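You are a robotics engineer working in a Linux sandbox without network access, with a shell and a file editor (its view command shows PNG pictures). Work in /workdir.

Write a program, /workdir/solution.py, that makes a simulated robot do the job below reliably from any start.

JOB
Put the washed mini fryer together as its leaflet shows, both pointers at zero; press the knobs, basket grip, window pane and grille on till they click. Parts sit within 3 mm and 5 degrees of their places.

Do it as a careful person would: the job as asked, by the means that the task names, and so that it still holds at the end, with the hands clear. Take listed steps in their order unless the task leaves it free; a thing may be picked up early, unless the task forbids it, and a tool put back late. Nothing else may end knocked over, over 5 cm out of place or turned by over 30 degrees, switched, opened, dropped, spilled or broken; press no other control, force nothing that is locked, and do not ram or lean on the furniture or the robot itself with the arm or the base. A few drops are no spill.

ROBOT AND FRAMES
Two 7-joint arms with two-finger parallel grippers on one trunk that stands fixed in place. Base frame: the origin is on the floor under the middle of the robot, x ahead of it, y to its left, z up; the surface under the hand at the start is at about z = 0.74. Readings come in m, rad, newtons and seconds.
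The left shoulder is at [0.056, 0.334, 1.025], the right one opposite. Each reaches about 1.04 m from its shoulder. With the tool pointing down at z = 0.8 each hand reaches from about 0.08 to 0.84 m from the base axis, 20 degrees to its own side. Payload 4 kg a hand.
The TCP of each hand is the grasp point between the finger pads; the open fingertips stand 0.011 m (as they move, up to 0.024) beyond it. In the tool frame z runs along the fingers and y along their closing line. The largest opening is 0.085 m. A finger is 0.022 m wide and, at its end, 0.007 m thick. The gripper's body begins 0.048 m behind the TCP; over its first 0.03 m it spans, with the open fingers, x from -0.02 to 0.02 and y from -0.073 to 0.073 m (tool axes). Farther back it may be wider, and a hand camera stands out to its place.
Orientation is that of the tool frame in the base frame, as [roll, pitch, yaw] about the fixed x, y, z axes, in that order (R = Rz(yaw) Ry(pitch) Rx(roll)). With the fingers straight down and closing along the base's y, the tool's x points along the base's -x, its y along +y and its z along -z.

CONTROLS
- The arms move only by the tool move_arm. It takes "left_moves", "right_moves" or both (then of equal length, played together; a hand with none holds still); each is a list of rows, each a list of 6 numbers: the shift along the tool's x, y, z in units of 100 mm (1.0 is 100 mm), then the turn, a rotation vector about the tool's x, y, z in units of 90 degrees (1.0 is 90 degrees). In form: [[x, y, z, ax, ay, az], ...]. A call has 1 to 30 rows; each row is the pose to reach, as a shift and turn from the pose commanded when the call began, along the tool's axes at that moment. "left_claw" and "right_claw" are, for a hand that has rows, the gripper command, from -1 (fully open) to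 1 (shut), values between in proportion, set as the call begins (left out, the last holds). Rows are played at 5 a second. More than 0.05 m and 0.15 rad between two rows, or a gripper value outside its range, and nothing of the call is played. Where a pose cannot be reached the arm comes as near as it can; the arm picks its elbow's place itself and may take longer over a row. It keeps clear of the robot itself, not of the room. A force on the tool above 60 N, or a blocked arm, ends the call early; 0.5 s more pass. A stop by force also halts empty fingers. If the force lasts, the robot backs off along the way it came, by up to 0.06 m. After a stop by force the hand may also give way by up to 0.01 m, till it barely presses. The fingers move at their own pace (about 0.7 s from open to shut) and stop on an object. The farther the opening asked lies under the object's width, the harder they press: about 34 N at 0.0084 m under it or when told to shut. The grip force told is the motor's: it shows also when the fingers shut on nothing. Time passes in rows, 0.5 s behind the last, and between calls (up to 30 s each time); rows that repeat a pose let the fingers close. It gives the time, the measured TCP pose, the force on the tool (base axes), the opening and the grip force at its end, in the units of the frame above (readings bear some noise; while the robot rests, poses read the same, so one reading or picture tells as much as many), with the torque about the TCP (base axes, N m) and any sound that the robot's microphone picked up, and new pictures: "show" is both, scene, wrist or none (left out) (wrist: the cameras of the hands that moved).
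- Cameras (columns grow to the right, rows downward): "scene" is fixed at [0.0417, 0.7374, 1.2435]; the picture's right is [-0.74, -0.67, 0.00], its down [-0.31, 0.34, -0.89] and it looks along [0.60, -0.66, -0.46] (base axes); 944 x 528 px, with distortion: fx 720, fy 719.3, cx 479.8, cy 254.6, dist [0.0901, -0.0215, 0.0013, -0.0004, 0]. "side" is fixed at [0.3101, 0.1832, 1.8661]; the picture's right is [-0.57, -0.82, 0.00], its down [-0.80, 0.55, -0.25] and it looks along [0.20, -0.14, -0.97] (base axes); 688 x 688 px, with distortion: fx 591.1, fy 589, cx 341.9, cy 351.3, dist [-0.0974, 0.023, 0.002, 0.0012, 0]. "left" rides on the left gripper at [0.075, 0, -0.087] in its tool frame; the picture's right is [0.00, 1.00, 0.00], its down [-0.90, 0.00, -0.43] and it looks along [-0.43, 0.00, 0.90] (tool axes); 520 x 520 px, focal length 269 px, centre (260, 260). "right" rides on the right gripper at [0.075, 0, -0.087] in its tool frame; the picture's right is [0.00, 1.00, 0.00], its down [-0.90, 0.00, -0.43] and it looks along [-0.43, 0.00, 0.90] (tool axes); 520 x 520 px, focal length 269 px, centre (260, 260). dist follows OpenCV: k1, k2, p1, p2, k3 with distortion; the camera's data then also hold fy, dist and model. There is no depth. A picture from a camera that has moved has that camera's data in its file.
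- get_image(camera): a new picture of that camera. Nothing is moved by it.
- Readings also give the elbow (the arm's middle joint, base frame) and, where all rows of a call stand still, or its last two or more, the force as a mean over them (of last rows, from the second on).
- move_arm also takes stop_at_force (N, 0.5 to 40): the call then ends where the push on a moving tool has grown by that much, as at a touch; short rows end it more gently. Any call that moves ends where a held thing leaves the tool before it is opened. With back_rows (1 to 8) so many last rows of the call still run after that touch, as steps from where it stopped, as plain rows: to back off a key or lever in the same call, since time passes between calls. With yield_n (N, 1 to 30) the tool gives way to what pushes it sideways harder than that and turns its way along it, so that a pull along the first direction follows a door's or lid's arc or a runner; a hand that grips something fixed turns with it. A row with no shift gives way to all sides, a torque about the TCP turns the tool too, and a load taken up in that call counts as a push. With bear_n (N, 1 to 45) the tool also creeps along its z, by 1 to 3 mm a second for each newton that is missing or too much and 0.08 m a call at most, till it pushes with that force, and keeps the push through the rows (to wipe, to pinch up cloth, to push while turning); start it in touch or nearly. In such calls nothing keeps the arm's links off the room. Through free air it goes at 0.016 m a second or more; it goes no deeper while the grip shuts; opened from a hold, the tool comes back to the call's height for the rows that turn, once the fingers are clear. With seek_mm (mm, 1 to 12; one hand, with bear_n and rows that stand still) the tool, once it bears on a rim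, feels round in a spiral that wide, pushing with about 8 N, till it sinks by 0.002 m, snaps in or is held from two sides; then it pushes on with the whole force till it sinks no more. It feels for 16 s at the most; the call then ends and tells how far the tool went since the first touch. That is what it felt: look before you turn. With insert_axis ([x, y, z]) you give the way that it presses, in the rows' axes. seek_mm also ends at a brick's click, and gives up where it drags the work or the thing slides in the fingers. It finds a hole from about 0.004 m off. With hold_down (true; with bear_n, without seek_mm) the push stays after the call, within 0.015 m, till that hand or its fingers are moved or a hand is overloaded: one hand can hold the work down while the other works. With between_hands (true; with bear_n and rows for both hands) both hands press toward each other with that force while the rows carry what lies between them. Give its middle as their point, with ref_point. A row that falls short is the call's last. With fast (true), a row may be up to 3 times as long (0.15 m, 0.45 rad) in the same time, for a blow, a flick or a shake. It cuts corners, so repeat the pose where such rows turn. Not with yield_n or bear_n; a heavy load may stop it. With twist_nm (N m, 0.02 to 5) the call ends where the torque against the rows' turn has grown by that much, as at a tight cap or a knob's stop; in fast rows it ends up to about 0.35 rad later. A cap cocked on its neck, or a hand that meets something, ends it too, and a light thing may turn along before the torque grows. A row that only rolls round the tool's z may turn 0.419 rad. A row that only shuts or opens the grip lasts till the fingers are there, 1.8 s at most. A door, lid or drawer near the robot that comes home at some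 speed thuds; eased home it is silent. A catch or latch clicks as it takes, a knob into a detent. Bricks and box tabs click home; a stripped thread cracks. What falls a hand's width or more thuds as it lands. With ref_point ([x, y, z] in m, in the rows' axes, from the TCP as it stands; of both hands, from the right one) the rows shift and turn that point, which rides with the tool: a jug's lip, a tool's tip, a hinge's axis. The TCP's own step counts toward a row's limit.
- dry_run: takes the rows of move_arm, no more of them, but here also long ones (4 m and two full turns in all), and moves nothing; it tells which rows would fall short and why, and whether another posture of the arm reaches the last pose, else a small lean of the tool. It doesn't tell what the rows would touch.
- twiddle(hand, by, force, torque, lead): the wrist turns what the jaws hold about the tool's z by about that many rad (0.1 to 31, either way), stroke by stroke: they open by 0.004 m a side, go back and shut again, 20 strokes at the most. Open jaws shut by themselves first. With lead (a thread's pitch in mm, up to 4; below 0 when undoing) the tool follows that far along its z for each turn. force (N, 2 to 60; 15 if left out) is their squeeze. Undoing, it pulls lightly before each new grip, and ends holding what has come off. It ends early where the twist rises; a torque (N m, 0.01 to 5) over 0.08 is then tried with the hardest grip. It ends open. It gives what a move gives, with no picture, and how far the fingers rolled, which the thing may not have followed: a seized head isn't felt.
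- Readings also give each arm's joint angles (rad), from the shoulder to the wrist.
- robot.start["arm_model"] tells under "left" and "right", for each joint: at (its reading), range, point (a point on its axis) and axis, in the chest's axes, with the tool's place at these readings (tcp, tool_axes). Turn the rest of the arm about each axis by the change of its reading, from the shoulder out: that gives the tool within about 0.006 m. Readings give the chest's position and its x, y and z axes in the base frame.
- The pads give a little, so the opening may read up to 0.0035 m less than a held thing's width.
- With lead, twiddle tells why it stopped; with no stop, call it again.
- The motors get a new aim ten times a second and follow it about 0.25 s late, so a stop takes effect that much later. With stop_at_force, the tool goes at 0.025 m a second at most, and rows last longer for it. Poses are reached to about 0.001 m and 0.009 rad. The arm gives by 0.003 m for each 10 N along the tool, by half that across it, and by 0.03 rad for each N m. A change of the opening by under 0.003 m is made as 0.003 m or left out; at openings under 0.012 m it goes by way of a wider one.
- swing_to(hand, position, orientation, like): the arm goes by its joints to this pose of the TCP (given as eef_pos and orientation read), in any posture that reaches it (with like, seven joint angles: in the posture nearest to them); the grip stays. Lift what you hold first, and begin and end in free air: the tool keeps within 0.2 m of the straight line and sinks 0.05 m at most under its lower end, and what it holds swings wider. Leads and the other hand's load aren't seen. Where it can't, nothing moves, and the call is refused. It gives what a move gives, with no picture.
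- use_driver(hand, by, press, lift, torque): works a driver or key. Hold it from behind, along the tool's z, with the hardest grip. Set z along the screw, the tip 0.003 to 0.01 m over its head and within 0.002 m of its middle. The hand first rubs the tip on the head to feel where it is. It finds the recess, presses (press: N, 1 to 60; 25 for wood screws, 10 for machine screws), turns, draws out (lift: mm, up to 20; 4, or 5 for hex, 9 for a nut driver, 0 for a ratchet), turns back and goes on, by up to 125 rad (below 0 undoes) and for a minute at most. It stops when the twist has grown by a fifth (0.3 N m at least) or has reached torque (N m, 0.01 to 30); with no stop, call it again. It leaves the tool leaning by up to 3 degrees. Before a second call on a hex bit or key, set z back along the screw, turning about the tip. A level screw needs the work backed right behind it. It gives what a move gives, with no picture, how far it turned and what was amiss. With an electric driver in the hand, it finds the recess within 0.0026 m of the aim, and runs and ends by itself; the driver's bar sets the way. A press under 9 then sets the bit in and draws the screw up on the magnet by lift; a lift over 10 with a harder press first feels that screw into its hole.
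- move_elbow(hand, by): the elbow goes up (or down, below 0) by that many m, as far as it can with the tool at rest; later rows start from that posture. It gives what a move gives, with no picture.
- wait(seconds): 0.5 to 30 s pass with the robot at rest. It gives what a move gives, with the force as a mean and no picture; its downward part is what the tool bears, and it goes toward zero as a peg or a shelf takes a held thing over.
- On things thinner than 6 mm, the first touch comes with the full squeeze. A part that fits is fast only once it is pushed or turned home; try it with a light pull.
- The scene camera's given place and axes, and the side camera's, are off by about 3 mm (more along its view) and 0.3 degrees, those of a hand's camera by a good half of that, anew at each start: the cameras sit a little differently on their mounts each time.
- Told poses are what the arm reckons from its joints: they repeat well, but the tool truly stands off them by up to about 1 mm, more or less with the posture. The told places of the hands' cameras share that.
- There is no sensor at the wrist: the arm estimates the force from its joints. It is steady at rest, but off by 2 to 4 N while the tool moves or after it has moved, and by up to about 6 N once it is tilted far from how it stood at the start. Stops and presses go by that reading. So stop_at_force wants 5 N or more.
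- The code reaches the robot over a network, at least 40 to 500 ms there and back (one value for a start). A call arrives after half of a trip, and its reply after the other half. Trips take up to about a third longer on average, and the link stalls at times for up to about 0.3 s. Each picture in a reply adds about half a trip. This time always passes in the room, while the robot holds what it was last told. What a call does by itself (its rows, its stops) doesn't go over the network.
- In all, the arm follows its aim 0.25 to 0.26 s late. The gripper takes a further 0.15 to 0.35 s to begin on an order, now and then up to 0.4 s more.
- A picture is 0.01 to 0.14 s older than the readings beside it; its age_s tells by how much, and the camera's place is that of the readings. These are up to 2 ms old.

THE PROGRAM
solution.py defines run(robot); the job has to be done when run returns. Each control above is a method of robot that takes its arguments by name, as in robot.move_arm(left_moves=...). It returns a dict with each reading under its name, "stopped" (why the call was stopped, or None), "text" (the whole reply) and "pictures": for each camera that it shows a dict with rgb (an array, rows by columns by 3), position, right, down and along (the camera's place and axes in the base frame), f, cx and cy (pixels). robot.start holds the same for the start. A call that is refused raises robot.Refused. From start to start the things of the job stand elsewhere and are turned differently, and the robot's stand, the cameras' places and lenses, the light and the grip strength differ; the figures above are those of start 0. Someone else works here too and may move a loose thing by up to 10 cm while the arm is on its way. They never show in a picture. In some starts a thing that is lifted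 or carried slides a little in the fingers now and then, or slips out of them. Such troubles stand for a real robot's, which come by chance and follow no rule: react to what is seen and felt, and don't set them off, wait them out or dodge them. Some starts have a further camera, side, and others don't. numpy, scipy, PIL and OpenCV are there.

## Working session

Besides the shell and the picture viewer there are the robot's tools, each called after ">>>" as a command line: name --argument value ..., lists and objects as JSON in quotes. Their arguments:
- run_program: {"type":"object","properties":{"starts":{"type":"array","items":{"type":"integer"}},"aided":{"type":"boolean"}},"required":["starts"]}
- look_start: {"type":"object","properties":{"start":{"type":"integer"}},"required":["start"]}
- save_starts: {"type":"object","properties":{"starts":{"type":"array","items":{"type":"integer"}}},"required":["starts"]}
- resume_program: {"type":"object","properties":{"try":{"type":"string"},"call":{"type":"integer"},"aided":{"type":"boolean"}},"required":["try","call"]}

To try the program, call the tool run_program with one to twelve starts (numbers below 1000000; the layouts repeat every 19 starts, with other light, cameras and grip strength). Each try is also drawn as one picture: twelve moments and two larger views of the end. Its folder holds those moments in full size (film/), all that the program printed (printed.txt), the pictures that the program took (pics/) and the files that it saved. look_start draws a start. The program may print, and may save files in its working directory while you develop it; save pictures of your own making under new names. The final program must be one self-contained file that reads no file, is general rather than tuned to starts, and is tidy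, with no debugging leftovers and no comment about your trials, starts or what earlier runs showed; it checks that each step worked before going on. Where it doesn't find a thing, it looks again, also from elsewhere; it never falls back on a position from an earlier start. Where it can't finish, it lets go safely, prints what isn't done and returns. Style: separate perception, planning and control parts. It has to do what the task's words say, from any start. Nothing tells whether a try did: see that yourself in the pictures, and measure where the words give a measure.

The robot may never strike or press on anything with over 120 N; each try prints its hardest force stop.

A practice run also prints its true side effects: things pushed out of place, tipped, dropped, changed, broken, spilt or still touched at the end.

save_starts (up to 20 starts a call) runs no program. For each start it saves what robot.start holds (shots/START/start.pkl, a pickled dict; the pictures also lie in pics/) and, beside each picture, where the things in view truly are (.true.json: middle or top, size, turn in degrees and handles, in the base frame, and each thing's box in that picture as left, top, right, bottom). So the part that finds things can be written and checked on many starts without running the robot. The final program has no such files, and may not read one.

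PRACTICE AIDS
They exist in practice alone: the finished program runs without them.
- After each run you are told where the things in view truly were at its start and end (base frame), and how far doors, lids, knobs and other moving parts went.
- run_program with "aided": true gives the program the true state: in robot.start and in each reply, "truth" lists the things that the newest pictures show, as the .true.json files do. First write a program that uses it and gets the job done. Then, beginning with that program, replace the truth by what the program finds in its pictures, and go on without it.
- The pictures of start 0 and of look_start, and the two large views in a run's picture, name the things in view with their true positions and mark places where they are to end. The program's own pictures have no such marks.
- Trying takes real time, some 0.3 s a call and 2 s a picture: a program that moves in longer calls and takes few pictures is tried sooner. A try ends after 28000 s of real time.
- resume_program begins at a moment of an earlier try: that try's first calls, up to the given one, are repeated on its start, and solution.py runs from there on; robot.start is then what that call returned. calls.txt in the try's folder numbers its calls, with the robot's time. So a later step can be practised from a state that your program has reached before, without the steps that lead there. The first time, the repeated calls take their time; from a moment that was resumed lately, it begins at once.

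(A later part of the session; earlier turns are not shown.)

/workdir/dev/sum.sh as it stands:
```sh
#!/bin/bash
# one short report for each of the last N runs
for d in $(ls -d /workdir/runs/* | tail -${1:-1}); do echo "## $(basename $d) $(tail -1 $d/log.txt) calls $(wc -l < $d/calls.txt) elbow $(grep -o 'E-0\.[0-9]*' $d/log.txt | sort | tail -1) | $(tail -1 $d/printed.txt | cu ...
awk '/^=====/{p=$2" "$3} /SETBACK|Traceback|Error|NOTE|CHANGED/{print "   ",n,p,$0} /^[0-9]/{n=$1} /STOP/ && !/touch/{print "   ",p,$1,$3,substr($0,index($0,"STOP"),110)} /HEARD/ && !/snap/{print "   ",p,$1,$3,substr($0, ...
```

```bash
cd /workdir; cat src/30_planning* src/40_control*
```

```text
# ======================================================================================
# Planning
# ======================================================================================

BACK_WALL, SIDE_WALL = 0.985, -0.53
TOPPLES = 72                            # let go at a smaller tilt than this, a flat part falls onto its underside
FOOD_SIDE, FOOD_HEIGHT = 0.44, 0.04     # trays stand on the table beyond this y


class Arm:
    """What one arm can reach with its elbow up."""
    UPPER, FORE, WRIST, STRETCH = 0.4208, 0.3143, 0.3095, 0.722

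    def __init__(self, hand, start):
        self.side = 1 if hand == 'left' else -1
        self.shoulder = np.array(start['chest position']) + (0.056, 0.334 * self.side, 0)
        self.limits = np.array(start['arm_model'][hand]['range'])
        self.home = frame((0.43, 0.35 * self.side, 1.04), tool_axes(180))

    def to_wrist(self, tool):
        return tool[:3, 3] - self.WRIST * tool[:3, 2] - self.shoulder

    def elbow(self, tool):
        span = self.to_wrist(tool)
        length = min(np.linalg.norm(span), self.UPPER + self.FORE - 0.002)
        out = span / np.linalg.norm(span)
        over = UP - out * out[2]
        along = (self.UPPER ** 2 - self.FORE ** 2 + length ** 2) / (2 * length)
        return self.shoulder + out * along + over / np.linalg.norm(over) * np.sqrt(self.UPPER ** 2 - along ** 2)

    def joints(self, tool):
        upper = (self.elbow(tool) - self.shoulder) / self.UPPER
        fore = self.to_wrist(tool) - upper * self.UPPER
        fore /= np.linalg.norm(fore)
        hinge = np.cross(upper, fore) / np.linalg.norm(np.cross(upper, fore))
        first, second = (np.column_stack([np.cross(hinge, link), hinge, link]) for link in (upper, fore))
        q1, q2, q3 = Rotation.from_matrix(first).as_euler('ZYZ')
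        q5, q6, q7 = Rotation.from_matrix(second.T @ tool[:3, :3] @ turn(UP * 180)).as_euler('ZYZ')
        return np.array([-q1, q2, q3, np.arccos(upper @ fore), q5, q6, q7]) * np.tile((self.side, 1), 4)[:7]

    def reaches(self, tool):
        if (not 0.3 < np.linalg.norm(self.to_wrist(tool)) <= self.STRETCH or tool[1, 3] * self.side < -0.2
                or self.elbow(tool)[1] < SIDE_WALL + 0.125):
            return False
        joints = self.joints(tool)
        margin = np.array([0.05, 0.05, 0.05, 0.05, 0.9, 0.08, 0.35])
        return bool(joints[5] > 0.3 and np.all(joints > self.limits[:, 0] + margin)
                    and np.all(joints < self.limits[:, 1] - margin))

    def drawn_in(self, tool):
        """The level shift that brings a pose within reach."""
        span = self.to_wrist(tool)
        out = np.linalg.norm(span[:2])
        allowed = np.sqrt(max(self.STRETCH ** 2 - span[2] ** 2, 0.04))
        return np.append(span[:2] * min(allowed / out - 1, 0), 0)

    def unwound(self, tool):
        """The tool's spin, counted so that it doesn't pass the stop of the last joint."""
        span = self.to_wrist(tool)
        bearing = np.degrees(np.arctan2(span[1], span[0]))
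        return bearing + (spin_and_lean(tool)[0] - bearing) % 360


class Room:
    """The table, the walls and the blocks of some parts, as things to keep clear of."""

    def __init__(self, parts):
        self.parts = [part for part in parts if part.pose is not None]

    def clearance(self, points, table=True):
        x, y, z = points.T
        return min(BACK_WALL - x.max(), y.min() - SIDE_WALL, z.min() - TABLE if table else 1,
                   np.maximum(FOOD_SIDE - y, z - TABLE - FOOD_HEIGHT).min(),
                   *(part.distances(points).min() for part in self.parts))

    def lift_needed(self, points, margin):
        """How far the points have to be raised to pass over everything."""
        floor = np.where(points[:, 1] > FOOD_SIDE - margin, TABLE + FOOD_HEIGHT, TABLE + 0.01)
        for part in self.parts:
            heading = level(0, 0, 0, yaw_of(part.pose))
            blocks = carry(inverse(heading) @ part.pose, part.kind.corners).reshape(-1, 8, 3)
            least, most = blocks.min(axis=1), blocks.max(axis=1)
            local = carry(inverse(heading), points)[:, None]
            over = np.all(((local > least - margin) & (local < most + margin))[..., :2], axis=2)
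            floor = np.maximum(floor, (over * most[:, 2]).max(axis=1))
        return max((floor + margin - points[:, 2]).max(), 0.0)


def plan_route(room, carriers, start, goal, points, via=(), margin=0.02, lowest=0.0):
    """Poses from `start` to `goal` that keep `points`, given in the tool's frame, above everything.

    `carriers` lists the arms that come along, each with its tool's pose in the leading tool's frame.
    """
    arm = carriers[0][0]
    stations = np.array([[*pose[:3, 3], arm.unwound(pose), *spin_and_lean(pose)[1]] for pose in (start, *via, goal)])
    ends, line = stations[[0, -1]], stations[:1]
    for first, second in zip(stations, stations[1:]):
        steps = 1 + int(max(np.linalg.norm((second - first)[:2]) / 0.015, np.linalg.norm((second - first)[3:]) / 6))
        line = np.vstack([line, np.linspace(first, second, steps + 1)[1:]])
    count = len(line)
    line[:, 2] = max(ends[:, 2].min(), lowest)
    poses = [frame(row[:3], tool_axes(row[3], row[4:])) for row in line]
    for _ in range(3):
        for pose in poses:
            for carrier, offset in carriers:
                pose[:3, 3] += carrier.drawn_in(pose @ offset)
            placed = carry(pose, points)
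            pose[:2, 3] += min(BACK_WALL - placed[:, 0].max(), 0), max(SIDE_WALL - placed[:, 1].min(), 0)
        heights = np.array([pose[2, 3] + room.lift_needed(carry(pose, points), margin) for pose in poses])
        heights[[0, -1]] = np.maximum(heights[[0, -1]], ends[:, 2])
        steps = np.maximum(abs(np.arange(count)[:, None] - np.arange(count)) - 1, 0)
        for pose, height in zip(poses, (heights - 0.02 * steps).max(axis=1)):
            pose[2, 3] = height
    return poses + [goal]


def plan_approach(part, goal):
    """Poses by which a part from the table comes to a goal over the fryer from the side, not across the pan."""
    aside = 0.12 + np.ptp(carry(goal, part.kind.corners)[:, 1]) / 2
    offset = part.pose[1, 3] - goal[1, 3]
    return [frame((0, np.sign(offset) * aside, 0)) @ goal] if abs(offset) > aside and not part.on_fryer else []


def close_up(part):
    """The point to look at and the distance for a close picture of the part."""
    size = np.ptp(part.kind.corners, axis=0)
    return part.middle + UP * 0.3 * size[2], max(0.19, 1.35 * size[:2].max())


def plan_view(room, arms, target, distance, avoid=()):
    """A hand and a pose from which its camera looks down on `target`, as steeply as it can."""
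    sight = CAMERA_AXES @ (0, -0.37, 1) / np.hypot(0.37, 1)
    points = hand_points(WIDEST)
    options = []
    for hand, spin, slope in product(HANDS, (180, 225, 135, 270, 90), (0, 8, 16, 24, 32, 40, 50)):
        out = (target - arms[hand].shoulder)[:2]
        axes = tool_axes(spin, out / np.linalg.norm(out) * slope)
        tool = frame(target - axes @ (sight * distance + CAMERA_PLACE), axes)
        options.append((slope + abs(spin - 180) / 10 + 20 * np.linalg.norm(out), hand, tool))
    for _, hand, tool in sorted(options, key=lambda option: option[0]):
        fresh = all(apart(tool, earlier)[1] > 40 for earlier in avoid)
        if fresh and arms[hand].reaches(tool) and room.clearance(carry(tool, points)) > 0.02:
            return hand, tool
    return None


@dataclass
class Hold:
    """A part, the hands that take it, their poses in its frame and the pose that it is to get."""
    part: Part
    hands: tuple
    grasp: Grasp
    tools: tuple
    goal: np.ndarray
    origin: np.ndarray = None
    lifted: bool = False

    def at(self, pose):
        return {hand: pose @ tool for hand, tool in zip(self.hands, self.tools)}

    def above(self, height):
        """The hands' poses over the part, on the steepest way along which the fingers slide onto it."""
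        across = (self.part.pose @ self.tools[0])[:3, 1]
        return self.at(frame(unit(UP - across * across[2]) * height) @ self.part.pose)


def coming_down(points):
    """The points together with those that they pass on their way down."""
    return np.vstack([points + UP * height for height in (0, 0.025, 0.05, 0.08, 0.11)])


def grasp_works(parts, arms, hold, pose, opening, rise, floor=TABLE + 0.0005):
    """Whether the hands can come straight down from `rise` to the part at `pose`."""
    others = [part for part in parts if part is not hold.part]
    at_seat = np.linalg.norm((pose - hold.part.seat)[:3, 3]) < 0.01
    around_body = Room(others)
    around_fingers = Room([part for part in others if not (at_seat and part.fitted)])
    for hand, tool in hold.at(pose).items():
        if not (arms[hand].reaches(tool) and arms[hand].reaches(raised(tool, rise))):
            return False
        shut = carry(tool, finger_points(hold.grasp.width))
        if (shut[:, 2].min() < floor
                or around_fingers.clearance(coming_down(carry(tool, finger_points(opening))), table=False) < 0.001
                or around_body.clearance(coming_down(carry(tool, body_points(opening)))) < 0.005):
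            return False
    return True


def plan_hold(parts, arms, part, pose, goals, seating, grasps=None):
    """The cheapest way to take the part at `pose` and bring it to one of `goals`, or None."""
    options = []
    for grasp, goal in product(grasps or part.kind.grasps, goals):
        if grasp.seats or not seating:
            turning = abs(wrapped(yaw_of(goal) - yaw_of(pose)))
            for hands in ([HANDS, HANDS[::-1]] if len(grasp.tools) == 2 else [(hand,) for hand in HANDS]):
                hold = Hold(part, hands, grasp, grasp.tools, goal)
                tool = pose @ grasp.tools[0]
                crossing = -100 * sum(arms[hand].side * at[1, 3] for hand, at in hold.at(pose).items())
                facing = 3 * (tool[1, 0] < -0.5) + 8 * (tool[0, 0] < -0.7)
                options.append((grasp.cost + turning / 10 + crossing + facing + part.aversion(tool), hold))
    rise = part.kind.entry * MM + 0.015 if seating else 0.03
    for _, hold in sorted(options, key=lambda option: option[0]):
        crossed = len(hold.hands) == 2 and any(
            tools['left'][1, 3] < tools['right'][1, 3] + 0.09 or tools['left'][0, 0] < 0
            for tools in (hold.at(pose), hold.at(hold.goal)))
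        if (not crossed and grasp_works(parts, arms, hold, pose, hold.grasp.opening, 0.04)
                and grasp_works(parts, arms, hold, hold.goal, hold.grasp.width + 0.008, rise, TABLE - 0.004)):
            return hold
    return None


def bare_spots(parts, part, outline):
    """Poses on the bare table around the fryer where this outline has room, the nearest to the part first."""
    room = Room([other for other in parts if other is not part])
    spots = [level(x, y, TABLE) for x in np.arange(0.34, 0.75, 0.04) for y in np.arange(-0.38, 0.35, 0.04)]
    spots.sort(key=lambda spot: np.linalg.norm((spot[:2, 3] - part.middle[:2])) + abs(spot[0, 3] - 0.52))
    margins = np.array([room.clearance(carry(spot, outline * (1, 1, 0) + UP * 0.003), table=False) for spot in spots])
    return [spot for spot, margin in zip(spots, margins) if margin >= min(0.045, margins.max() - 0.01) > 0]


def plan_regrasp(parts, arms, part):
    """A hold that takes the part to a bare spot from where it can be taken to its seat, or None."""
    yaws = np.arange(0, 360, part.kind.period)
    for spot in bare_spots(parts, part, part.kind.underside)[:20]:
        if plan_hold(parts, arms, part, spot, part.seats(), seating=True):
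            hold = plan_hold(parts, arms, part, part.pose, [spot @ level(0, 0, 0, yaw) for yaw in yaws], seating=False)
            if hold:
                return hold
    return None


def free_grasps(part):
    """Grasps for a part that lies anyhow: along any of its pinching lines that is fairly level, rolled about it."""
    lowest = part.corners[:, 2].min()
    floor = lowest + 0.002 if lowest > TABLE + 0.006 else TABLE + 0.0012
    for (place, direction, width), side, roll in product(part.kind.jaws, (1, -1), range(-50, 51, 10)):
        across, gap = side * part.pose[:3, :3] @ direction, width * MM
        if abs(across[2]) < 0.7:
            along = turn(across * roll) @ unit(across * across[2] - UP)
            tool = frame(carry(part.pose, np.array(place) * MM) + along * (0.006 - finger_reach(gap)),
                         np.column_stack([np.cross(across, along), across, along]))
            lift = max(floor - carry(tool, finger_points(gap))[:, 2].min(), 0)
            tool = raised(tool, lift)
            if lift < 0.013 and part.distances(carry(tool, body_points(gap))).min() > 0.003:
                cost = 0.2 * abs(roll) + 20 * abs(across[2])
                yield Grasp((inverse(part.pose) @ tool,), gap, min(gap + 0.018, WIDEST), cost, False)


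def plan_turn(parts, arms, part):
    """A hold that lays the part on a bare spot as nearly upright as the wrist allows, or None."""
    leans = np.array([(roll, slant) for roll in range(-80, 81, 5) for slant in range(-55, 56, 5)
                      if np.hypot(roll / 80, slant / 55) <= 1])
    attitudes = np.array([DOWN @ turn((slant, roll, 0)) for roll, slant in leans])
    options = {}
    for grasp, hand in product(free_grasps(part), HANDS):
        hold = Hold(part, (hand,), grasp, grasp.tools, None)
        if grasp_works(parts, arms, hold, part.pose, grasp.opening, 0.04):
            held = inverse(grasp.tools[0])
            upright = attitudes[:, 2] @ held[:3, 2]
            tilts = np.degrees(np.arccos(np.clip(abs(upright) if part.kind.two_faced else upright, -1, 1)))
            bottoms, hand_bottoms = ((attitudes[:, 2] @ points.T).min(axis=1) for points in (
                carry(held, part.kind.corners), np.vstack([finger_points(grasp.opening), body_points(grasp.opening) + UP * 0.006])))
            drops = np.maximum(bottoms - hand_bottoms + 0.001, 0)
            costs = (tilts + grasp.cost + 0.25 * np.hypot(*leans.T) + 2000 * drops - 30 * arms[hand].side * part.middle[1]
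                     + part.aversion(part.pose @ grasp.tools[0]))
            for most in (80, 70, 60, 45, 30):
                best = np.argmin(costs + 1000 * (np.hypot(*leans.T) > most))
                if drops[best] < 0.012:
                    options[id(grasp), hand, best] = costs[best], hold, attitudes[best] @ held[:3, :3], drops[best]
    spots = bare_spots(parts, part, grid((60, 60), (60, 60), (0, 1)))
    room = Room([other for other in parts if other is not part])
    for _, hold, rotation, drop in sorted(options.values(), key=lambda option: option[0])[:60]:
        arm, start = arms[hold.hands[0]], part.pose @ hold.tools[0]
        lying = raised(part.kind.resting(Rotation.from_matrix(rotation).as_rotvec(degrees=True)), drop)
        for spot in spots[:24:3]:
            goals = [spot @ level(0, 0, 0, yaw) @ lying for yaw in range(0, 360, 30)]
            for hold.goal in sorted(goals, key=lambda goal: abs(arm.unwound(goal @ hold.tools[0]) - arm.unwound(start))):
                if (grasp_works(parts, arms, hold, hold.goal, hold.grasp.opening, 0.04)
                        and room.clearance(carry(hold.goal, part.kind.corners), table=False) > 0.01
                        and passable(arm, start, hold.goal @ hold.tools[0])):
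                    return hold
    return None


def plan_righting(parts, arms, part):
    """A hold that turns the part toward upright or first takes it to where there is room for that, or None."""
    def gains(hold):
        return hold and (part.kind.height > 0.015 or part.kind.two_faced or tilt_of(hold.goal) < TOPPLES)

    hold = plan_turn(parts, arms, part)
    if gains(hold) or hold is None:
        return hold
    grasps = [grasp for grasp in free_grasps(part) if grasp.cost < 7]
    lying = level(0, 0, 0, -yaw_of(part.pose)) @ frame(-np.append(part.middle[:2], part.corners[:, 2].min())) @ part.pose
    for spot, yaw in product(bare_spots(parts, part, grid((60, 60), (60, 60), (0, 1)))[::4], range(0, 180, 30)):
        staged = replace(part, pose=spot @ level(0, 0, 0, yaw) @ lying)
        distance, angle = apart(part.turned_like(staged.pose, part.pose), part.pose)
        if (distance > 0.03 or angle > 20) and gains(plan_turn([other for other in parts if other is not part], arms, staged)):
            if move := plan_hold(parts, arms, part, part.pose, part.alike(staged.pose), False, grasps):
                return move
    return hold


def passable(arm, start, goal):
    """Whether the wrist can turn from one pose to the other on the way that a route takes."""
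    route = plan_route(Room([]), [(arm, np.eye(4))], raised(start, 0.04), raised(goal, 0.04), np.zeros((1, 3)))
    return all(arm.reaches(tool) for tool in route[::2])


def roomiest(parts, part, pose):
    """The pose on the table near this one at which the part has the most room."""
    room = Room([other for other in parts if other is not part])
    poses = [frame(shift) @ pose for shift in grid((40, 20), (40, 20), (0, 1))]
    return max(poses, key=lambda other: min(room.clearance(carry(other, part.kind.underside + UP * 0.005), table=False), 0.05)
               - 0.05 * apart(other, pose)[0])


def plan_rake(parts, arms, part):
    """Hand, opening and the two ends of a stroke that draws a flat part nearer with the fingertips."""
    room = Room([other for other in parts if other is not part])
    outline = carry(part.pose, part.kind.underside)
    middle = outline.mean(axis=0)
    facing = wrapped(yaw_of(part.pose), 90)
    options = []
    for hand, share, slope, sideways, gap, stroke in product(
            HANDS, (1.0, 0.6, 0.0), range(10, 56, 5), (0, -10, 10, -20, 20), (0.04, 0.01), (0.09, 0.05)):
        heading = turn(UP * facing * share)
        tip = middle + heading[:, 0] * (((outline - middle) @ heading[:, 0]).max() + 0.012)
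        axes = tool_axes(180 + facing * share, heading[:2, :2] @ (slope, sideways))
        tool = frame(tip - axes[:, 2] * finger_reach(gap), axes)
        tool = raised(tool, part.pose[2, 3] + 0.002 - carry(tool, finger_points(gap))[:, 2].min())
        cost = (slope + 2 * abs(sideways) + 20 * (1 - share) - 400 * gap - 300 * stroke
                - 100 * arms[hand].side * middle[1])
        options.append((cost, hand, gap, tool, -heading[:, 0] * (stroke + 0.012)))
    for _, hand, gap, tool, pull in sorted(options, key=lambda option: option[0]):
        shifts = [frame(pull * share) for share in (0, 0.25, 0.5, 0.75, 1)]
        if (arms[hand].reaches(raised(tool, 0.03)) and all(arms[hand].reaches(shift @ tool) for shift in shifts)
                and all(room.clearance(carry(shift @ tool, hand_points(gap)), table=False) > 0.006 for shift in shifts)
                and all(room.clearance(carry(shift, outline + UP * 0.003), table=False) > 0.004 for shift in shifts[2:])):
            return hand, gap, tool, shifts[-1] @ tool
    return None


def plan_drag(parts, arms, part):
    """Hand, pose and pull with which the shut fingertips, pressed on a part, draw it to where it is easier to take."""
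    room = Room([other for other in parts if other is not part])
    tall = Room([other for other in room.parts if other.corners[:, 2].max() > TABLE + 0.03])
    outline = carry(part.pose, part.kind.underside) * (1, 1, 0) + UP * (part.corners[:, 2].min() + 0.003)
    least = min(room.clearance(outline, table=False), 0.005) - 0.001

    def ease(pull):
        place = (part.middle + pull)[:2]
        remote = np.linalg.norm(place - np.clip(place, (0.4, -0.38), (0.7, 0.32)))
        return min(tall.clearance(outline + pull + UP * 0.03, table=False), 0.08) - 0.7 * remote

    pulls = [turn(UP * heading)[:, 0] * stroke for heading, stroke in product(range(0, 360, 20), (0.1, 0.05))]
    pulls = [pull for pull in pulls if ease(pull) > ease(0 * pull) + 0.01
             and all(room.clearance(outline + pull * share, table=False) > least for share in (0.1, 0.25, 0.5, 0.75, 1))]
    leans = [np.zeros(2)] + [turn(UP * way)[:2, 0] * slope for slope in range(10, 56, 10) for way in range(0, 360, 30)]
    points = hand_points(0)
    for pull in sorted(pulls, key=ease, reverse=True):
        along = part.pose[:3, 1 if part.kind.period == 180 else 0] * (1, 1, 0)
        tip = part.middle + along * (along @ unit(pull)) * 0.3 * np.ptp(part.corners @ along)
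        for lean, hand, spin in product(leans, sorted(HANDS, key=lambda hand: -arms[hand].side * tip[1]), (180, 135, 225, 90, 270)):
            axes = tool_axes(spin, lean)
            tool = frame(tip - axes[:, 2] * finger_reach(0), axes)
            tool = raised(tool, part.corners[:, 2].min() + 0.002 - carry(tool, points)[:, 2].min())
            if (lean @ pull[:2] <= 0 and arms[hand].reaches(raised(tool, 0.04)) and arms[hand].reaches(tool)
                    and arms[hand].reaches(frame(pull) @ tool) and carry(tool, body_points(0))[:, 2].min() > TABLE + 0.01
                    and all(room.clearance(coming_down(carry(tool, points) + pull * share), table=False) > 0.004
                            for share in (0, 0.5, 1))):
                return hand, tool, pull
    return None


def plan_press(parts, arms, part):
    """Hand, opening and pose with which the fingertips rest on top of the part."""
    *top, gap = np.array(part.kind.press) * MM
    room = Room([other for other in parts if other is not part])
    for slope, hand, spin in product((0, 5, 10, 15, 20, 25), HANDS[::-1], ACROSS_X if gap else (180, 270, 90)):
        out = (part.pose[:3, 3] - arms[hand].shoulder)[:2]
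        axes = tool_axes(yaw_of(part.pose) + spin, out / np.linalg.norm(out) * slope)
        tool = frame(carry(part.pose, top) - axes[:, 2] * finger_reach(gap), axes)
        tips = carry(tool, finger_points(gap))
        touching = tips[tips[:, 2] < tips[:, 2].min() + 0.001].mean(axis=0)
        tool[:3, 3] += carry(part.pose, top) - touching if not gap else UP * (carry(part.pose, top) - touching)
        if arms[hand].reaches(raised(tool, 0.02)) and room.clearance(carry(tool, body_points(gap))) > 0.005:
            return hand, gap, tool
    return None


# ======================================================================================
# Control
# ======================================================================================

class Setback(Exception):
    """A step didn't come off; the part has to be looked for and tried again."""
    weight = 1          # how many tries it uses up


class NotFound(Setback):
    weight = 5


class Driver:
    """Moves the hands by poses in the base frame and keeps the newest readings."""
    ROWS, ROW_TURN = 30, 7.5

    def __init__(self, robot):
        self.robot = robot
        self.readings = robot.start
        self.aims = {hand: self.pose(hand) for hand in HANDS}
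        self.snapped = False

    def pose(self, hand):
        angles = self.readings[hand + '_orientation']
        return frame(self.readings[hand + '_eef_pos'], Rotation.from_euler('xyz', angles).as_matrix())

    def gap(self, hand):
        return self.readings[hand + '_finger_gap']

    def elbow(self, hand):
        return np.array(self.readings[hand + '_elbow'])

    def call(self, control, **arguments):
        try:
            self.readings = getattr(self.robot, control)(**arguments)
        except self.robot.Refused as refusal:
            raise Setback(f'the robot refused a move ({refusal})') from refusal
        self.snapped |= 'snap' in str(self.readings.get('heard', ''))
        return self.readings['stopped']

    def resync(self, hands):
        for hand in hands:
            self.aims[hand] = self.pose(hand)

    def move(self, paths, step=0.04, gap=None, touch=None):
        """Follow each hand's list of poses; True if they got to the end without a stop."""
        legs = [{hand: self.aims[hand] for hand in paths}] + [dict(zip(paths, poses)) for poses in zip(*paths.values())]
        lengths = [max(max(np.divide(apart(a[hand], b[hand]), (step, self.ROW_TURN))) for hand in paths)
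                   for a, b in zip(legs, legs[1:])]
        marks = np.concatenate([[0], np.cumsum(np.maximum(lengths, 1e-6))])
        stations = np.interp(np.linspace(0, marks[-1], 2 + int(marks[-1]))[1:], marks, np.arange(len(legs)))
        rows = []
        for station in [*stations] + [stations[-1]] * (1 if touch else 2):
            leg = min(int(station), len(legs) - 2)
            rows.append({hand: between(legs[leg][hand], legs[leg + 1][hand], station - leg) for hand in paths})
        for first in range(0, len(rows), self.ROWS):
            batch = rows[first:first + self.ROWS]
            arguments = {'stop_at_force': touch} if touch else {}
            for hand in paths:
                arguments[hand + '_moves'] = [self.row(self.aims[hand], poses[hand]) for poses in batch]
                if gap is not None:
                    arguments[hand + '_claw'] = self.claw(gap)
            if stop := self.call('move_arm', **arguments):
                if 'left the tool' in stop:
                    self.call('wait', seconds=1.0)
                self.resync(paths)
                return False
            self.aims.update(batch[-1])
        if any(apart(self.aims[hand], self.pose(hand))[0] > 0.004 for hand in paths) and not touch:
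            self.resync(paths)
        return True

    @staticmethod
    def row(start, goal):
        step = inverse(start) @ goal
        return [*map(float, step[:3, 3] * 10), *map(float, Rotation.from_matrix(step[:3, :3]).as_rotvec(degrees=True) / 90)]

    @staticmethod
    def claw(gap):
        return float(np.clip(1 - 2 * gap / WIDEST, -1, 1))

    def grip(self, hands, gap):
        arguments = {hand + '_moves': [[0.0] * 6] for hand in hands}
        self.call('move_arm', **arguments, **{hand + '_claw': self.claw(gap) for hand in hands})

    def bear(self, hand, force, seek=None, pull=np.zeros(3)):
        """Press straight down, feeling round for a hole if `seek` (mm) is given or moving sideways by `pull`."""
        start = self.aims[hand]
        shares = np.linspace(0, 1, 5 + int(np.linalg.norm(pull) / 0.008))
        arguments = {hand + '_moves': [self.row(start, frame(pull * share) @ start) for share in shares], 'bear_n': force,
                     'insert_axis': (start[:3, :3].T @ -UP).tolist()}
        self.call('move_arm', **arguments, **({'seek_mm': seek} if seek else {}))
        self.resync([hand])

    def swing(self, hand, tool, joints):
        angles = Rotation.from_matrix(tool[:3, :3]).as_euler('xyz')
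        stopped = self.call('swing_to', hand=hand, position=tool[:3, 3].tolist(), orientation=angles.tolist(),
                            like=joints.tolist())
        self.aims[hand] = self.pose(hand) if stopped else tool

    def photograph(self, hand):
        return self.robot.get_image(camera=hand)['pictures'][hand]
```

```bash
cd /workdir; cat src/22_finding* src/90_dev*; bash dev/sum.sh 8 30
```

```text
# ======================================================================================
# Perception: finding the parts
# ======================================================================================

BENCH = np.array([(0.22, -0.53), (0.98, 0.46)])     # the corners of the stretch of table that is searched
TILE = 0.2
# How far a part may be from a guess, in mm along and degrees about the base's axes:
STEADY = (3, 3, 0.3, 0.1, 0.1, 15)      # it has kept its height and its tilt
LEVEL = (3, 3, 6, 0.1, 0.1, 15)         # it has kept its tilt
LOOSE = (3, 3, 5, 5, 5, 15)
GLIMPSE = 0.15          # with less than this share of its edges in view, nothing can be said about a part


def known(things, part):
    return [thing for thing in things if thing is not part and thing.pose is not None]


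def occluders(part, things):
    others = [(SHAPES[thing.kind_name], thing.pose) for thing in known(things, part)]
    if part.kind_name == 'dark pad' and part.host.pose is not None:
        others.append((WELL_ENDS, part.host.pose))
    return others


def share_in_view(part, picture, things):
    *_, weights, whole = edges_in_view(SHAPES[part.kind_name], part.pose, picture, occluders(part, things))
    return weights.sum() / max(whole, 1)


def has_its_shade(part, pose, picture):
    """Whether a pad is as light or as dark as it should be, compared with what lies round it."""
    if part.kind_name not in SHADES:
        return True
    levels = []
    for across in ((-8, 0, 8), (-38, -33, 33, 38)):
        pixels = picture.pixels(carry(pose, np.array(list(product(across, range(-30, 31, 6), [7]))) * MM))
        columns, rows = pixels[picture.shows(pixels)].astype(int).T
        levels.append(np.median(picture.layers[rows, columns, 0]) if len(rows) else np.nan)
    least, most = SHADES[part.kind_name]
    return least < levels[0] / levels[1] < most


def fit_part(part, pictures, things, guess, spread):
    pivot = frame(carry(guess, part.kind.middle))
    return refine(SHAPES[part.kind_name], pictures, guess, guess, spread, occluders(part, things), pivot=pivot)


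def best_start(shape, pictures, poses, shifts):
    """Of all the poses, each moved by all the shifts, the one at which the shape's edges fit best."""
    scores = np.array([rate(shape, pictures, pose, shifts, 2, 96) for pose in poses])
    pose, shift = np.unravel_index(scores.argmax(), scores.shape)
    return frame(shifts[shift]) @ poses[pose]


def follow(part, pictures, things, guess, spread=STEADY):
    """Fit a part that lies within a centimetre of `guess`."""
    shape = SHAPES[part.kind_name]
    poses = [swung(guess, carry(guess, part.kind.middle), UP * np.degrees(0.002 * step / shape.radius)) for step in range(-3, 4)]
    depth = 12 if spread == LEVEL and len(pictures) > 1 else 0
    start = best_start(shape, pictures, poses, grid((9, 1.5), (9, 1.5), (depth, 3)))
    near, far = (fit_part(part, pictures, things, pose, spread) for pose in (guess, start))
    return far if far.support > near.support + 0.02 else near


def confirm(part, pictures, things, sighting, leniency=0.0):
    """The sighting with the support that the pictures give it one by one; None if that isn't enough."""
    views = [fit_part(part, [picture], things, sighting.pose, STEADY) for picture in pictures]
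    seen = np.array([view.seen for view in views])
    if seen.max() < GLIMPSE or not has_its_shade(part, sighting.pose, pictures[seen.argmax()]):
        return None
    support = np.average([view.support for view in views], weights=seen ** 2)
    clearest = views[int(np.argmax(seen * [view.support for view in views]))]
    return Sighting(clearest.pose, support, seen.max()) if support > SHAPES[part.kind_name].sure - leniency else None


def measure(part, pictures, things):
    """Where exactly a part is, and whether it lies otherwise than was thought; None if it isn't there."""
    steady = follow(part, pictures, things, part.pose, LEVEL if part.kind.perch and not part.on_fryer else STEADY)
    loose = follow(part, pictures, things, steady.pose, LOOSE)
    changed = loose.support > steady.support + 0.07
    sighting = confirm(part, pictures, things, loose if changed else steady, leniency=0.08 * part.on_fryer)
    return sighting and (sighting.pose, changed)


def gauge(part, picture):
    """Where a held part is, which may have slid down in the fingers or, held by one end, sagged."""
    shape, guess = SHAPES[part.kind_name], part.pose
    pivot = frame(picture.tool[:3, 3], guess[:3, :3])
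    lever = np.clip(carry(inverse(pivot) @ guess, part.kind.middle)[0] / 0.03, -1, 1)
    poses = [swung(guess, pivot[:3, 3], guess[:3, 1] * lever * angle) for angle in (0, 1.5, 3, 4.5, 6, 8)]
    start = best_start(shape, [picture], poses, grid((0, 1), (0, 1), (9, 1)) - UP * 0.007)
    spread = (0.7, 0.7, 6, 0.3, 0.3 + 3 * abs(lever), np.degrees(0.0005 / shape.radius))
    near, far = (refine(shape, [picture], pose, guess, spread, pivot=pivot) for pose in (guess, start))
    return far if far.support > near.support + 0.04 else near


def rests_of(kind, step, most=180):
    """The poses in which a kind of part lies on the origin, tipped to all sides in steps of so many degrees."""
    rests = []
    for tilt in range(0, min(most, 90 if kind.two_faced else 180) + 1, step):
        sides = max(round(360 * np.sin(np.radians(tilt)) / step), 1)
        rests += [kind.resting(turn(UP * 360 * side / sides)[1] * tilt) for side in range(sides)]
    return rests


def likely_poses(part, pictures, things, rests, area, heights):
    """The poses between the corners `area` at which the part's edges fit, the best first."""
    shape = SHAPES[part.kind_name]
    step = 2.2 * (2 + int(np.searchsorted((0.02, 0.07), shape.radius)))
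    yaws = np.linspace(0, part.kind.period, int(part.kind.period / np.degrees(1.3 * step * MM / shape.radius)), endpoint=False)
    counts = np.ceil(np.ptp(area, axis=0) / TILE - 0.01).astype(int)
    size = np.ptp(area, axis=0) / counts
    nearest = min((picture.eye[2] - TABLE - np.mean(heights) for picture in pictures), default=1)
    slack = round(step * np.clip(0.16 / nearest, 0.45, 0.9))
    scores, poses = [], []
    for tile in np.ndindex(*counts):
        middle = np.append(area[0] + (np.array(tile) + 0.5) * size, TABLE + np.mean(heights))
        plane = grid((size[0] / 2 / MM, step), (size[1] / 2 / MM, step), (0, 1))
        for thing in known(things, part):
            if min(heights) < 0.02 or thing.kind is part.kind and thing.kind_name not in SHADES:
                plane = plane[thing.distances((middle + plane) * (1, 1, 0) + UP * (thing.corners[:, 2].min() + 0.003)) > 0.004]
        shifts = np.vstack([plane + UP * (height - np.mean(heights)) for height in heights])
        showing = [picture for picture in pictures if picture.shows(picture.pixels(middle + shifts)).any()]
        if not showing:
            continue
        for rest, yaw in product(rests, yaws):
            pose = level(*middle, yaw) @ rest
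            fits = rate(shape, showing, pose, shifts, slack)
            for _ in range(3):
                best = fits.argmax()
                if fits[best] > 0.1:
                    scores.append(fits[best])
                    poses.append(frame(shifts[best]) @ pose)
                    fits[np.sum((shifts - shifts[best]) ** 2, axis=1) < 0.02 ** 2] = 0
    scores, poses = np.array(scores), np.reshape(poses, (-1, 4, 4))
    middles = poses[:, :3, :3] @ part.kind.middle + poses[:, :3, 3]
    while np.any(scores > 0):
        best = scores.argmax()
        yield poses[best]
        near = np.linalg.norm(middles - middles[best], axis=1) < 0.02
        scores[near] *= 0.97
        for twin in part.alike(poses[best]):
            cosines = (np.einsum('ij,nij->n', twin[:3, :3], poses[:, :3, :3]) - 1) / 2
            scores[near & (cosines > np.cos(np.radians(max(1.5 * yaws[1], 20))))] = 0


def merit(part, sighting):
    """How far a sighting is beyond doubt; lying flat on the table speaks for it."""
    return sighting.support - SHAPES[part.kind_name].sure + 0.06 * replace(part, pose=sighting.pose).steady


def is_possible(part, things, sighting):
    """Whether enough of the part shows, and it isn't sunk into the table or into a thing beside it."""
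    lying = replace(part, pose=sighting.pose)
    points = carry(sighting.pose, SHAPES[part.kind_name].points[::5])
    if sighting.seen < (0.55 if lying.upset else 0.4) or points[:, 2].min() < TABLE - 0.008:
        return False
    return lying.on_fryer or not lying.upset or all(thing.distances(points).min() > -0.014 for thing in known(things, part))


def search(part, pictures, things, area, rests, heights, leniency=0.0):
    """The sightings of a part between the corners `area`, the best first."""
    spread = LOOSE if len(rests) > 1 else LEVEL if len(heights) > 1 else STEADY
    found = []
    for pose in islice(likely_poses(part, pictures, things, rests, area, heights), 16):
        sighting = follow(part, pictures, things, pose, spread)
        for _ in range(2 if len(rests) > 1 else 0):
            sighting = fit_part(part, pictures, things, sighting.pose, spread)
        sighting = confirm(part, pictures, things, sighting, leniency) if sighting.support > 0.3 else None
        if sighting and is_possible(part, things, sighting):
            found.append(sighting)
            if len(rests) == 1 and merit(part, sighting) > 0.2:
                break
    return sorted(found, key=lambda sighting: -merit(part, sighting))


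def on_table(part):
    """The heights at which a part may lie off the fryer."""
    return sorted({0.0, part.kind.perch * MM})


def around(point, reach):
    """The corners of the stretch of table round a point."""
    return np.clip(point[:2] + np.array([[-reach], [reach]]), *BENCH)


def guess_poses(part, pictures, things, area):
    """Sightings of a part that may have fallen onto the table or the fryer: the plain ones first, then the doubtful."""
    fryer = [thing for thing in things if thing.fitted and thing.pose is not None]
    places = [(area, on_table(part))]
    if fryer:
        corners = np.vstack([thing.corners for thing in fryer])
        lowest = 0.03 if part.kind.height > 0.05 else 0.11
        places.append((np.array([corners[:, :2].min(axis=0), corners[:, :2].max(axis=0)]), np.arange(lowest, 0.175, 0.008)))
    doubtful = []
    for rests in ([part.kind.resting()], rests_of(part.kind, 90), rests_of(part.kind, 20)):
        for place, heights in places:
            for sighting in search(part, pictures, things, place, rests, heights, 0.2):
                if merit(part, sighting) > 0:
                    yield sighting
                else:
                    doubtful.append(sighting)
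    yield from sorted(doubtful, key=lambda sighting: -merit(part, sighting))


def how_it_lies(part, pictures, things):
    """A list with the best sighting of a part, tipped in any way, near its present pose, or with none."""
    low = part.corners[:, 2].min() - TABLE
    heights = low + np.array([-0.012, -0.006, 0, 0.006, 0.012]) if part.on_fryer else on_table(part)
    area = around(part.middle, 0.025)
    upright, tipped = (search(part, pictures, things, area, rests, heights, 0.1)
                       for rests in ([part.kind.resting()], rests_of(part.kind, 15)))
    if upright and not (tipped and tipped[0].support > upright[0].support + 0.04):
        return upright[:1]
    return tipped[:1]

# ---------------- development overlay ----------------
import pickle, sys, traceback, time
TRUE_NAMES={'housing':'mini fryer housing','pan':'enamel oil pan','heater':'heating unit','knob':'pointer knob','basket':'small mesh basket','grip':'basket grip','cover':'mini fryer cover','pane':'window pane','pale pad':'grease filter pad','dark pad':'charcoal filter pad','grille':'vent grille','leaflet':'mini fryer leaflet'}
LOG=open('log.txt','w'); SHOTS=[]; CTX=[]; ASM=[]; T0=time.time(); HOOKS=[]
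def say(*a): print(*a,file=LOG,flush=True)
def P3(M): return 'None' if M is None else '(%.4f %.4f %.4f y%.1f t%.1f)'%(*M[:3,3],yaw_of(M),tilt_of(M))
def stack():
    f=sys._getframe(2); n=[]
    while f:
        if f.f_code.co_name not in('call','move','<listcomp>','<dictcomp>','<module>','run','wrap','photograph','look','_call','_photo','inner','go_along') and 'solution' in f.f_code.co_filename: n.append(f.f_code.co_name)
        f=f.f_back
    return '<'.join(n[:3])
_c=Driver.call
def _call(s,control,**kw):
    st=_c(s,control,**kw); L=s.readings; s.n=getattr(s,'n',0)+1
    hs=[h for h in HANDS if h+'_moves' in kw or kw.get('hand')==h]
    say(s.n,'%.0f'%L['time_s'],stack(),{k:v for k,v in kw.items() if k in('stop_at_force','bear_n','seek_mm')} or '',*['%s %s n%d F%s g%.1f/%.0f E%.2f/%.2f'%(h[0],np.round(L[h+'_eef_pos'],4).tolist(),len(kw.get(h+'_moves',[])),L[h+'_contact_force'],L[h+'_finger_gap']*1e3,L[h+'_grip_force'],L[h+'_elbow'][1],np.linalg.norm(L[h+'_elbow']-ASM[0].arms[h].elbow(s.pose(h)))) for h in hs],'STOP '+st.replace('the force on the tool changed by as much as was asked','touch').replace('stopped in row','').replace('; the commanded pose is now the measured one','')[:200] if st else '','HEARD '+str(L['heard']) if L.get('heard') else '')
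    return st
Driver.call=_call
def _photo(s,hand):
    r=s.robot.get_image(camera=hand); s.n=getattr(s,'n',0)+1; raw=dict(r['pictures'][hand]); raw['truth']=r.get('truth') or []; raw['n']=s.n
    A=ASM[0]; cur=CTX[-1] if CTX else None
    SHOTS.append(dict({k:v for k,v in raw.items() if k!='rgb'},hand=hand,gap=s.gap(hand),why=stack(),part=cur,tool=s.pose(hand),aim=s.aims[hand],poses={p.name:(None if p.pose is None else p.pose.copy(),p.fitted) for p in A.things},hold=A.hold and (A.hold.part.name,A.hold.hands,A.hold.tools)))
    t=[(x['centre'],x['yaw']+90,x['tilt']) for x in raw['truth'] if cur and x['name']==TRUE_NAMES[next(p for p in A.things if p.name==cur).kind_name]]
    say(s.n,'PIC',hand[0],stack(),*(['true',*t] if t else []))
    return raw
Driver.photograph=_photo
def spy(owner,name,text,before=False):
    f=owner[name] if isinstance(owner,dict) else getattr(owner,name)
    def inner(*a,**k):
        if before: say(text(*a))
        r=f(*a,**k)
        if not before: say(text(r,*a))
        return r
    owner.__setitem__(name,inner) if isinstance(owner,dict) else setattr(owner,name,inner)
G=globals()
def _fit(s,step,part): CTX.append(part.name); return '===== %s cpu %.0f wall %.0f'%(part.name,time.process_time(),time.time()-T0)
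spy(Assembly,'persist',_fit,True)
spy(Assembly,'take',lambda s,h:'  TAKE %s spin %.0f lean %s w %.0f %s -> %s'%(h.hands,*(lambda a:(a[0],np.round(a[1])))(spin_and_lean(h.part.pose@h.tools[0])),h.grasp.width*1e3,P3(h.part.pose),P3(h.goal)),True)
spy(G,'search',lambda r,p,pics,T,area,rests,hs,*a:'  SEARCH %s r%d h%d cpu%.0f %s'%(p.name,len(rests),len(hs),time.process_time(),' '.join('%.2f%s'%(x.support,P3(x.pose)) for x in r[:3])))
spy(Scout,'find',lambda r,s,p:'  NOTE found %s %s'%(p.name,P3(r)))
spy(G,'plan_righting',lambda r,*a:'  NOTE righting %s cpu%.0f'%(r and (r.hands,P3(r.goal)),time.process_time()))
spy(G,'measure',lambda r,p,*a:'  MEASURE %s %s %s'%(p.name,P3(r[0] if r else None),'CHANGED' if r and r[1] else ''))
spy(G,'gauge',lambda r,p,*a:'  GAUGE %.2f d%s a%.1f %s'%(r.support,np.round((r.pose-p.pose)[:3,3]*1e3,1),apart(r.pose,p.pose)[1],'NOTE slid' if r.support>.55 and (apart(r.pose,p.pose)[0]>.002 or apart(r.pose,p.pose)[1]>2) else ''))
_follow=follow
def follow(part,pictures,things,guess,*a):
    r=_follow(part,pictures,things,guess,*a); who=sys._getframe(1).f_code.co_name
    if who not in('search',): say('    follow',who,part.name,'%.2f seen %.2f'%(r.support,r.seen),np.round((r.pose-guess)[:3,3]*1e3,1),'a%.1f'%apart(r.pose,guess)[1])
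    return r
spy(Assembly,'is_seated',lambda r,s,p:'  SEATED %s %s a%.1f'%(r,np.round((inverse(p.nearest_seat())@p.pose)[:3,3]*1e3,1),apart(p.nearest_seat(),p.pose)[1]))
_init=Setback.__init__
def init(s,msg): say('  SETBACK',msg); _init(s,msg)
Setback.__init__=init
def run(robot):
    A=Assembly(robot); ASM.append(A)
    try:
        if HOOKS: HOOKS[0](A)
        else: A.run()
    except Exception: say(traceback.format_exc()); print(traceback.format_exc()[-150:])
    finally: pickle.dump(SHOTS,open('shots.pkl','wb')); pickle.dump(A.mounts,open('mounts.pkl','wb')); say('END cpu %.0f wall %.0f'%(time.process_time(),time.time()-T0))
## 022_start68 END cpu 248 wall 1674 calls 426 elbow E-0.41 | The fryer is put together.
 76 housing NOTE found basket (0.5776 0.3261 0.8397 y5.9 t147.8)
 83 oil pan SETBACK the oil pan has moved
 97 oil pan NOTE found oil pan (0.5926 0.1976 0.7394 y9.4 t0.0)
 97 oil pan NOTE righting (('left',), '(0.5400 0.1800 0.7400 y-0.0 t0.0)')158
 199 basket NOTE righting (('left',), '(0.5302 0.2830 0.7640 y-30.0 t24.9)') cpu175
 207 basket SETBACK the fingers met something above the basket
 220 basket NOTE found basket (0.5677 0.3587 0.7396 y6.9 t0.0)
 cover 268 rise<convey<insert STOP 3 (right hand): the held thing left the tool 
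 269 cover SETBACK the cover is not in the fingers
 288 cover NOTE found cover (0.5304 -0.4014 0.7399 y1.3 t0.0)
 298 cover GAUGE 0.90 d[-0.1 -0.1 -5.5] a0.1 NOTE slid
 grille 377 rise<convey<insert STOP 3 (right hand): the held thing left the tool 
 378 grille SETBACK the grille is not in the fingers
 397 grille NOTE found grille (0.7741 -0.4081 0.7399 y20.3 t0.0)
## 022_start69 END cpu 402 wall 1892 calls 437 elbow E-0.42 | Not done: fitting the grease filter pad, fitting the charcoal filter pad, fittin
 58 heating unit GAUGE 0.77 d[ 1.4 -1. -7.4] a0.4 NOTE slid
 timer knob 103 bear<insert<bring STOP 5 (left hand): it sank and bears again, or is held from two sides HEARD snap
 timer knob 103 seek
 123 basket GAUGE 0.81 d[-0.1 -2.1 -0.5] a1.0 NOTE slid
 basket 125 bear<insert<bring STOP 5 (left hand): it sank and bears again, or is held from two sides 
 basket 125 seek
 grease filter 228 convey<insert<bring STOP 3 (left hand): the held thing left the tool 
 229 grease filter SETBACK the grease filter pad is not in the fingers
 242 grease filter NOTE found grease filter pad (0.5541 0.2420 0.7399 y0.3 t0.0)
 252 grease filter SETBACK the grease filter pad is not in the fingers
 253 grease filter SETBACK the grease filter pad is not in the fingers
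 316 grease filter NOTE found grease filter pad (0.7122 -0.0617 0.9250 y-1.4 t31.9)
 320 grease filter SETBACK the grease filter pad has moved
 382 grease filter NOTE found grease filter pad (0.6853 -0.0417 0.8783 y93.2 t95.8)
 382 grease filter NOTE righting None302
 382 grease filter SETBACK there is no way to the grease filter pad
 406 grease filter NOTE found grease filter pad (0.7112 -0.0348 0.8981 y1.0 t30.5)
 406 grease filter NOTE righting None351
 406 grease filter SETBACK there is no way to the grease filter pad
 434 grease filter NOTE found grease filter pad (0.6853 -0.0424 0.9076 y-92.9 t90.2)
 434 grease filter NOTE righting None401
 434 grease filter SETBACK there is no way to the grease filter pad
## 022_start70 END cpu 792 wall 2917 calls 560 elbow E-0.43 | Not done: fitting the charcoal filter pad, fitting the grille
 117 basket NOTE found basket (0.4569 0.3414 0.7400 y-3.2 t0.0)
 215 grease filter MEASURE grease filter pad (0.6474 -0.0505 0.8791 y1.0 t6.4) CHANGED
 grease filter 228 rise<convey<insert STOP 3 (right hand): the held thing left the tool 
 229 grease filter SETBACK the grease filter pad is not in the fingers
 240 grease filter NOTE found grease filter pad (0.6426 -0.0526 0.8776 y0.4 t0.0)
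 259 charcoal filter MEASURE charcoal filter pad (0.6427 -0.0513 0.8899 y-0.0 t0.7) CHANGED
 263 charcoal filter SETBACK the charcoal filter pad has moved
 325 charcoal filter NOTE found charcoal filter pad (0.5694 -0.0518 0.8906 y1.9 t87.1)
 325 charcoal filter NOTE righting None278
 325 charcoal filter SETBACK there is no way to the charcoal filter pad
 343 charcoal filter NOTE found charcoal filter pad (0.5268 -0.0513 0.8980 y18.5 t79.5)
 345 charcoal filter SETBACK the charcoal filter pad has moved
 360 charcoal filter NOTE found charcoal filter pad (0.5941 -0.0502 0.8940 y141.6 t80.0)
 360 charcoal filter NOTE righting (('right',), '(0.5383 0.1410 0.7543 y-40.4 t35.0)')357
 362 charcoal filter SETBACK the charcoal filter pad has moved
 418 charcoal filter NOTE found charcoal filter pad (0.5924 -0.0537 0.8940 y36.8 t72.0)
 418 charcoal filter NOTE righting (('right',), '(0.5417 0.1390 0.7654 y120.9 t145.0)')432
 420 charcoal filter SETBACK the charcoal filter pad has moved
 434 charcoal filter NOTE found charcoal filter pad (0.5937 -0.0498 0.8936 y140.7 t78.8)
 434 charcoal filter NOTE righting (('right',), '(0.5420 0.1400 0.7605 y12.1 t145.0)')470
 436 charcoal filter SETBACK the charcoal filter pad has moved
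 496 charcoal filter NOTE found charcoal filter pad (0.5937 -0.0501 0.8934 y141.5 t79.1)
 496 charcoal filter NOTE righting (('right',), '(0.5383 0.1410 0.7550 y-17.2 t35.0)')583
 498 charcoal filter SETBACK the charcoal filter pad has moved
 512 charcoal filter NOTE found charcoal filter pad (0.5923 -0.0539 0.8934 y38.0 t72.0)
 512 charcoal filter NOTE righting (('right',), '(0.5420 0.1400 0.7656 y150.0 t145.0)')633
 514 charcoal filter SETBACK the charcoal filter pad has moved
 524 charcoal filter NOTE found charcoal filter pad (0.5936 -0.0502 0.8940 y144.1 t78.7)
 524 charcoal filter NOTE righting (('right',), '(0.5420 0.1400 0.7610 y-13.5 t145.0)')664
 526 charcoal filter SETBACK the charcoal filter pad has moved
## 022_start71 END cpu 122 wall 1077 calls 269 elbow E-0.44 | The fryer is put together.
 58 heating unit GAUGE 0.77 d[ 0.7 -0.2 -6.2] a0.2 NOTE slid
 118 basket NOTE found basket (0.5198 0.2990 0.7395 y1.9 t0.0)
 171 cover GAUGE 0.93 d[-0.1 0. -6.8] a0.1 NOTE slid
 236 grille NOTE righting None cpu113
 242 grille MEASURE grille (0.7056 -0.3672 0.7395 y168.9 t1.9) CHANGED
## 022_start72 END cpu 147 wall 1329 calls 312 elbow E-0.42 | The fryer is put together.
 120 basket NOTE found basket (0.4541 0.3709 0.7398 y6.8 t0.0)
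 basket 127 convey<insert<bring STOP 6 (left hand): the held thing left the tool 
 128 basket SETBACK the basket is not in the fingers
 141 basket NOTE found basket (0.4790 0.2957 0.7396 y11.0 t0.0)
 149 basket GAUGE 0.75 d[-5.7 -1.4 -7.9] a3.6 NOTE slid
 274 charcoal filter GAUGE 0.90 d[-0. -2. -0.6] a0.4 NOTE slid
 charcoal filter 280 bear<insert<bring STOP 5 (left hand): it sank and bears again, or is held from two sides 
 charcoal filter 280 seek
## 022_start73 END cpu 144 wall 1524 calls 310 elbow E-0.43 | The fryer is put together.
 temperature knob 84 bear<insert<bring STOP 5 (left hand): it sank and bears again, or is held from two sides HEARD snap
 temperature knob 84 seek
 159 cover SETBACK the cover has moved
 178 cover NOTE found cover (0.5313 -0.3617 0.7402 y13.3 t0.1)
 188 cover GAUGE 0.93 d[-0.1 -0.5 -6.1] a0.5 NOTE slid
 254 grille NOTE righting None cpu133
 grille 281 bear<insert<bring STOP 5 (right hand): it sank and bears again, or is held from two sides 
 grille 281 seek
 grille 290 bear<insert<bring STOP 5 (right hand): it sank and bears again, or is held from two sides 
 grille 290 seek
 grille 299 seek
## 022_start74 END cpu 116 wall 1072 calls 265 elbow E-0.44 | The fryer is put together.
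 228 grille NOTE righting None cpu107
 237 grille MEASURE grille (0.7782 -0.3401 0.7385 y3.1 t1.9) CHANGED
## 022_start75 END cpu 318 wall 1557 calls 344 elbow E-0.43 | Not done: fitting the grease filter pad, fitting the charcoal filter pad, fittin
 heating unit 56 rise<convey<insert STOP 3 (right hand): the held thing left the tool 
 57 heating unit SETBACK the heating unit is not in the fingers
 76 heating unit NOTE found heating unit (0.5296 -0.2224 0.7401 y-4.5 t0.2)
 122 timer knob GAUGE 0.76 d[ 0.5 -0.2 1.4] a4.7 NOTE slid
 grease filter 238 convey<insert<bring STOP 15 (left hand): the held thing left the tool 
 239 grease filter SETBACK the grease filter pad is not in the fingers
 258 grease filter NOTE found grease filter pad (0.6916 -0.0473 0.8721 y-72.1 t87.0)
 258 grease filter NOTE righting None166
 258 grease filter SETBACK there is no way to the grease filter pad
 280 grease filter NOTE found grease filter pad (0.7090 -0.0303 0.8790 y0.0 t0.0)
 280 grease filter NOTE righting None229
 280 grease filter SETBACK there is no way to the grease filter pad
 341 grease filter NOTE found grease filter pad (0.6407 -0.0502 0.8869 y-2.3 t24.2)
 341 grease filter NOTE righting None318
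 341 grease filter SETBACK there is no way to the grease filter pad
```

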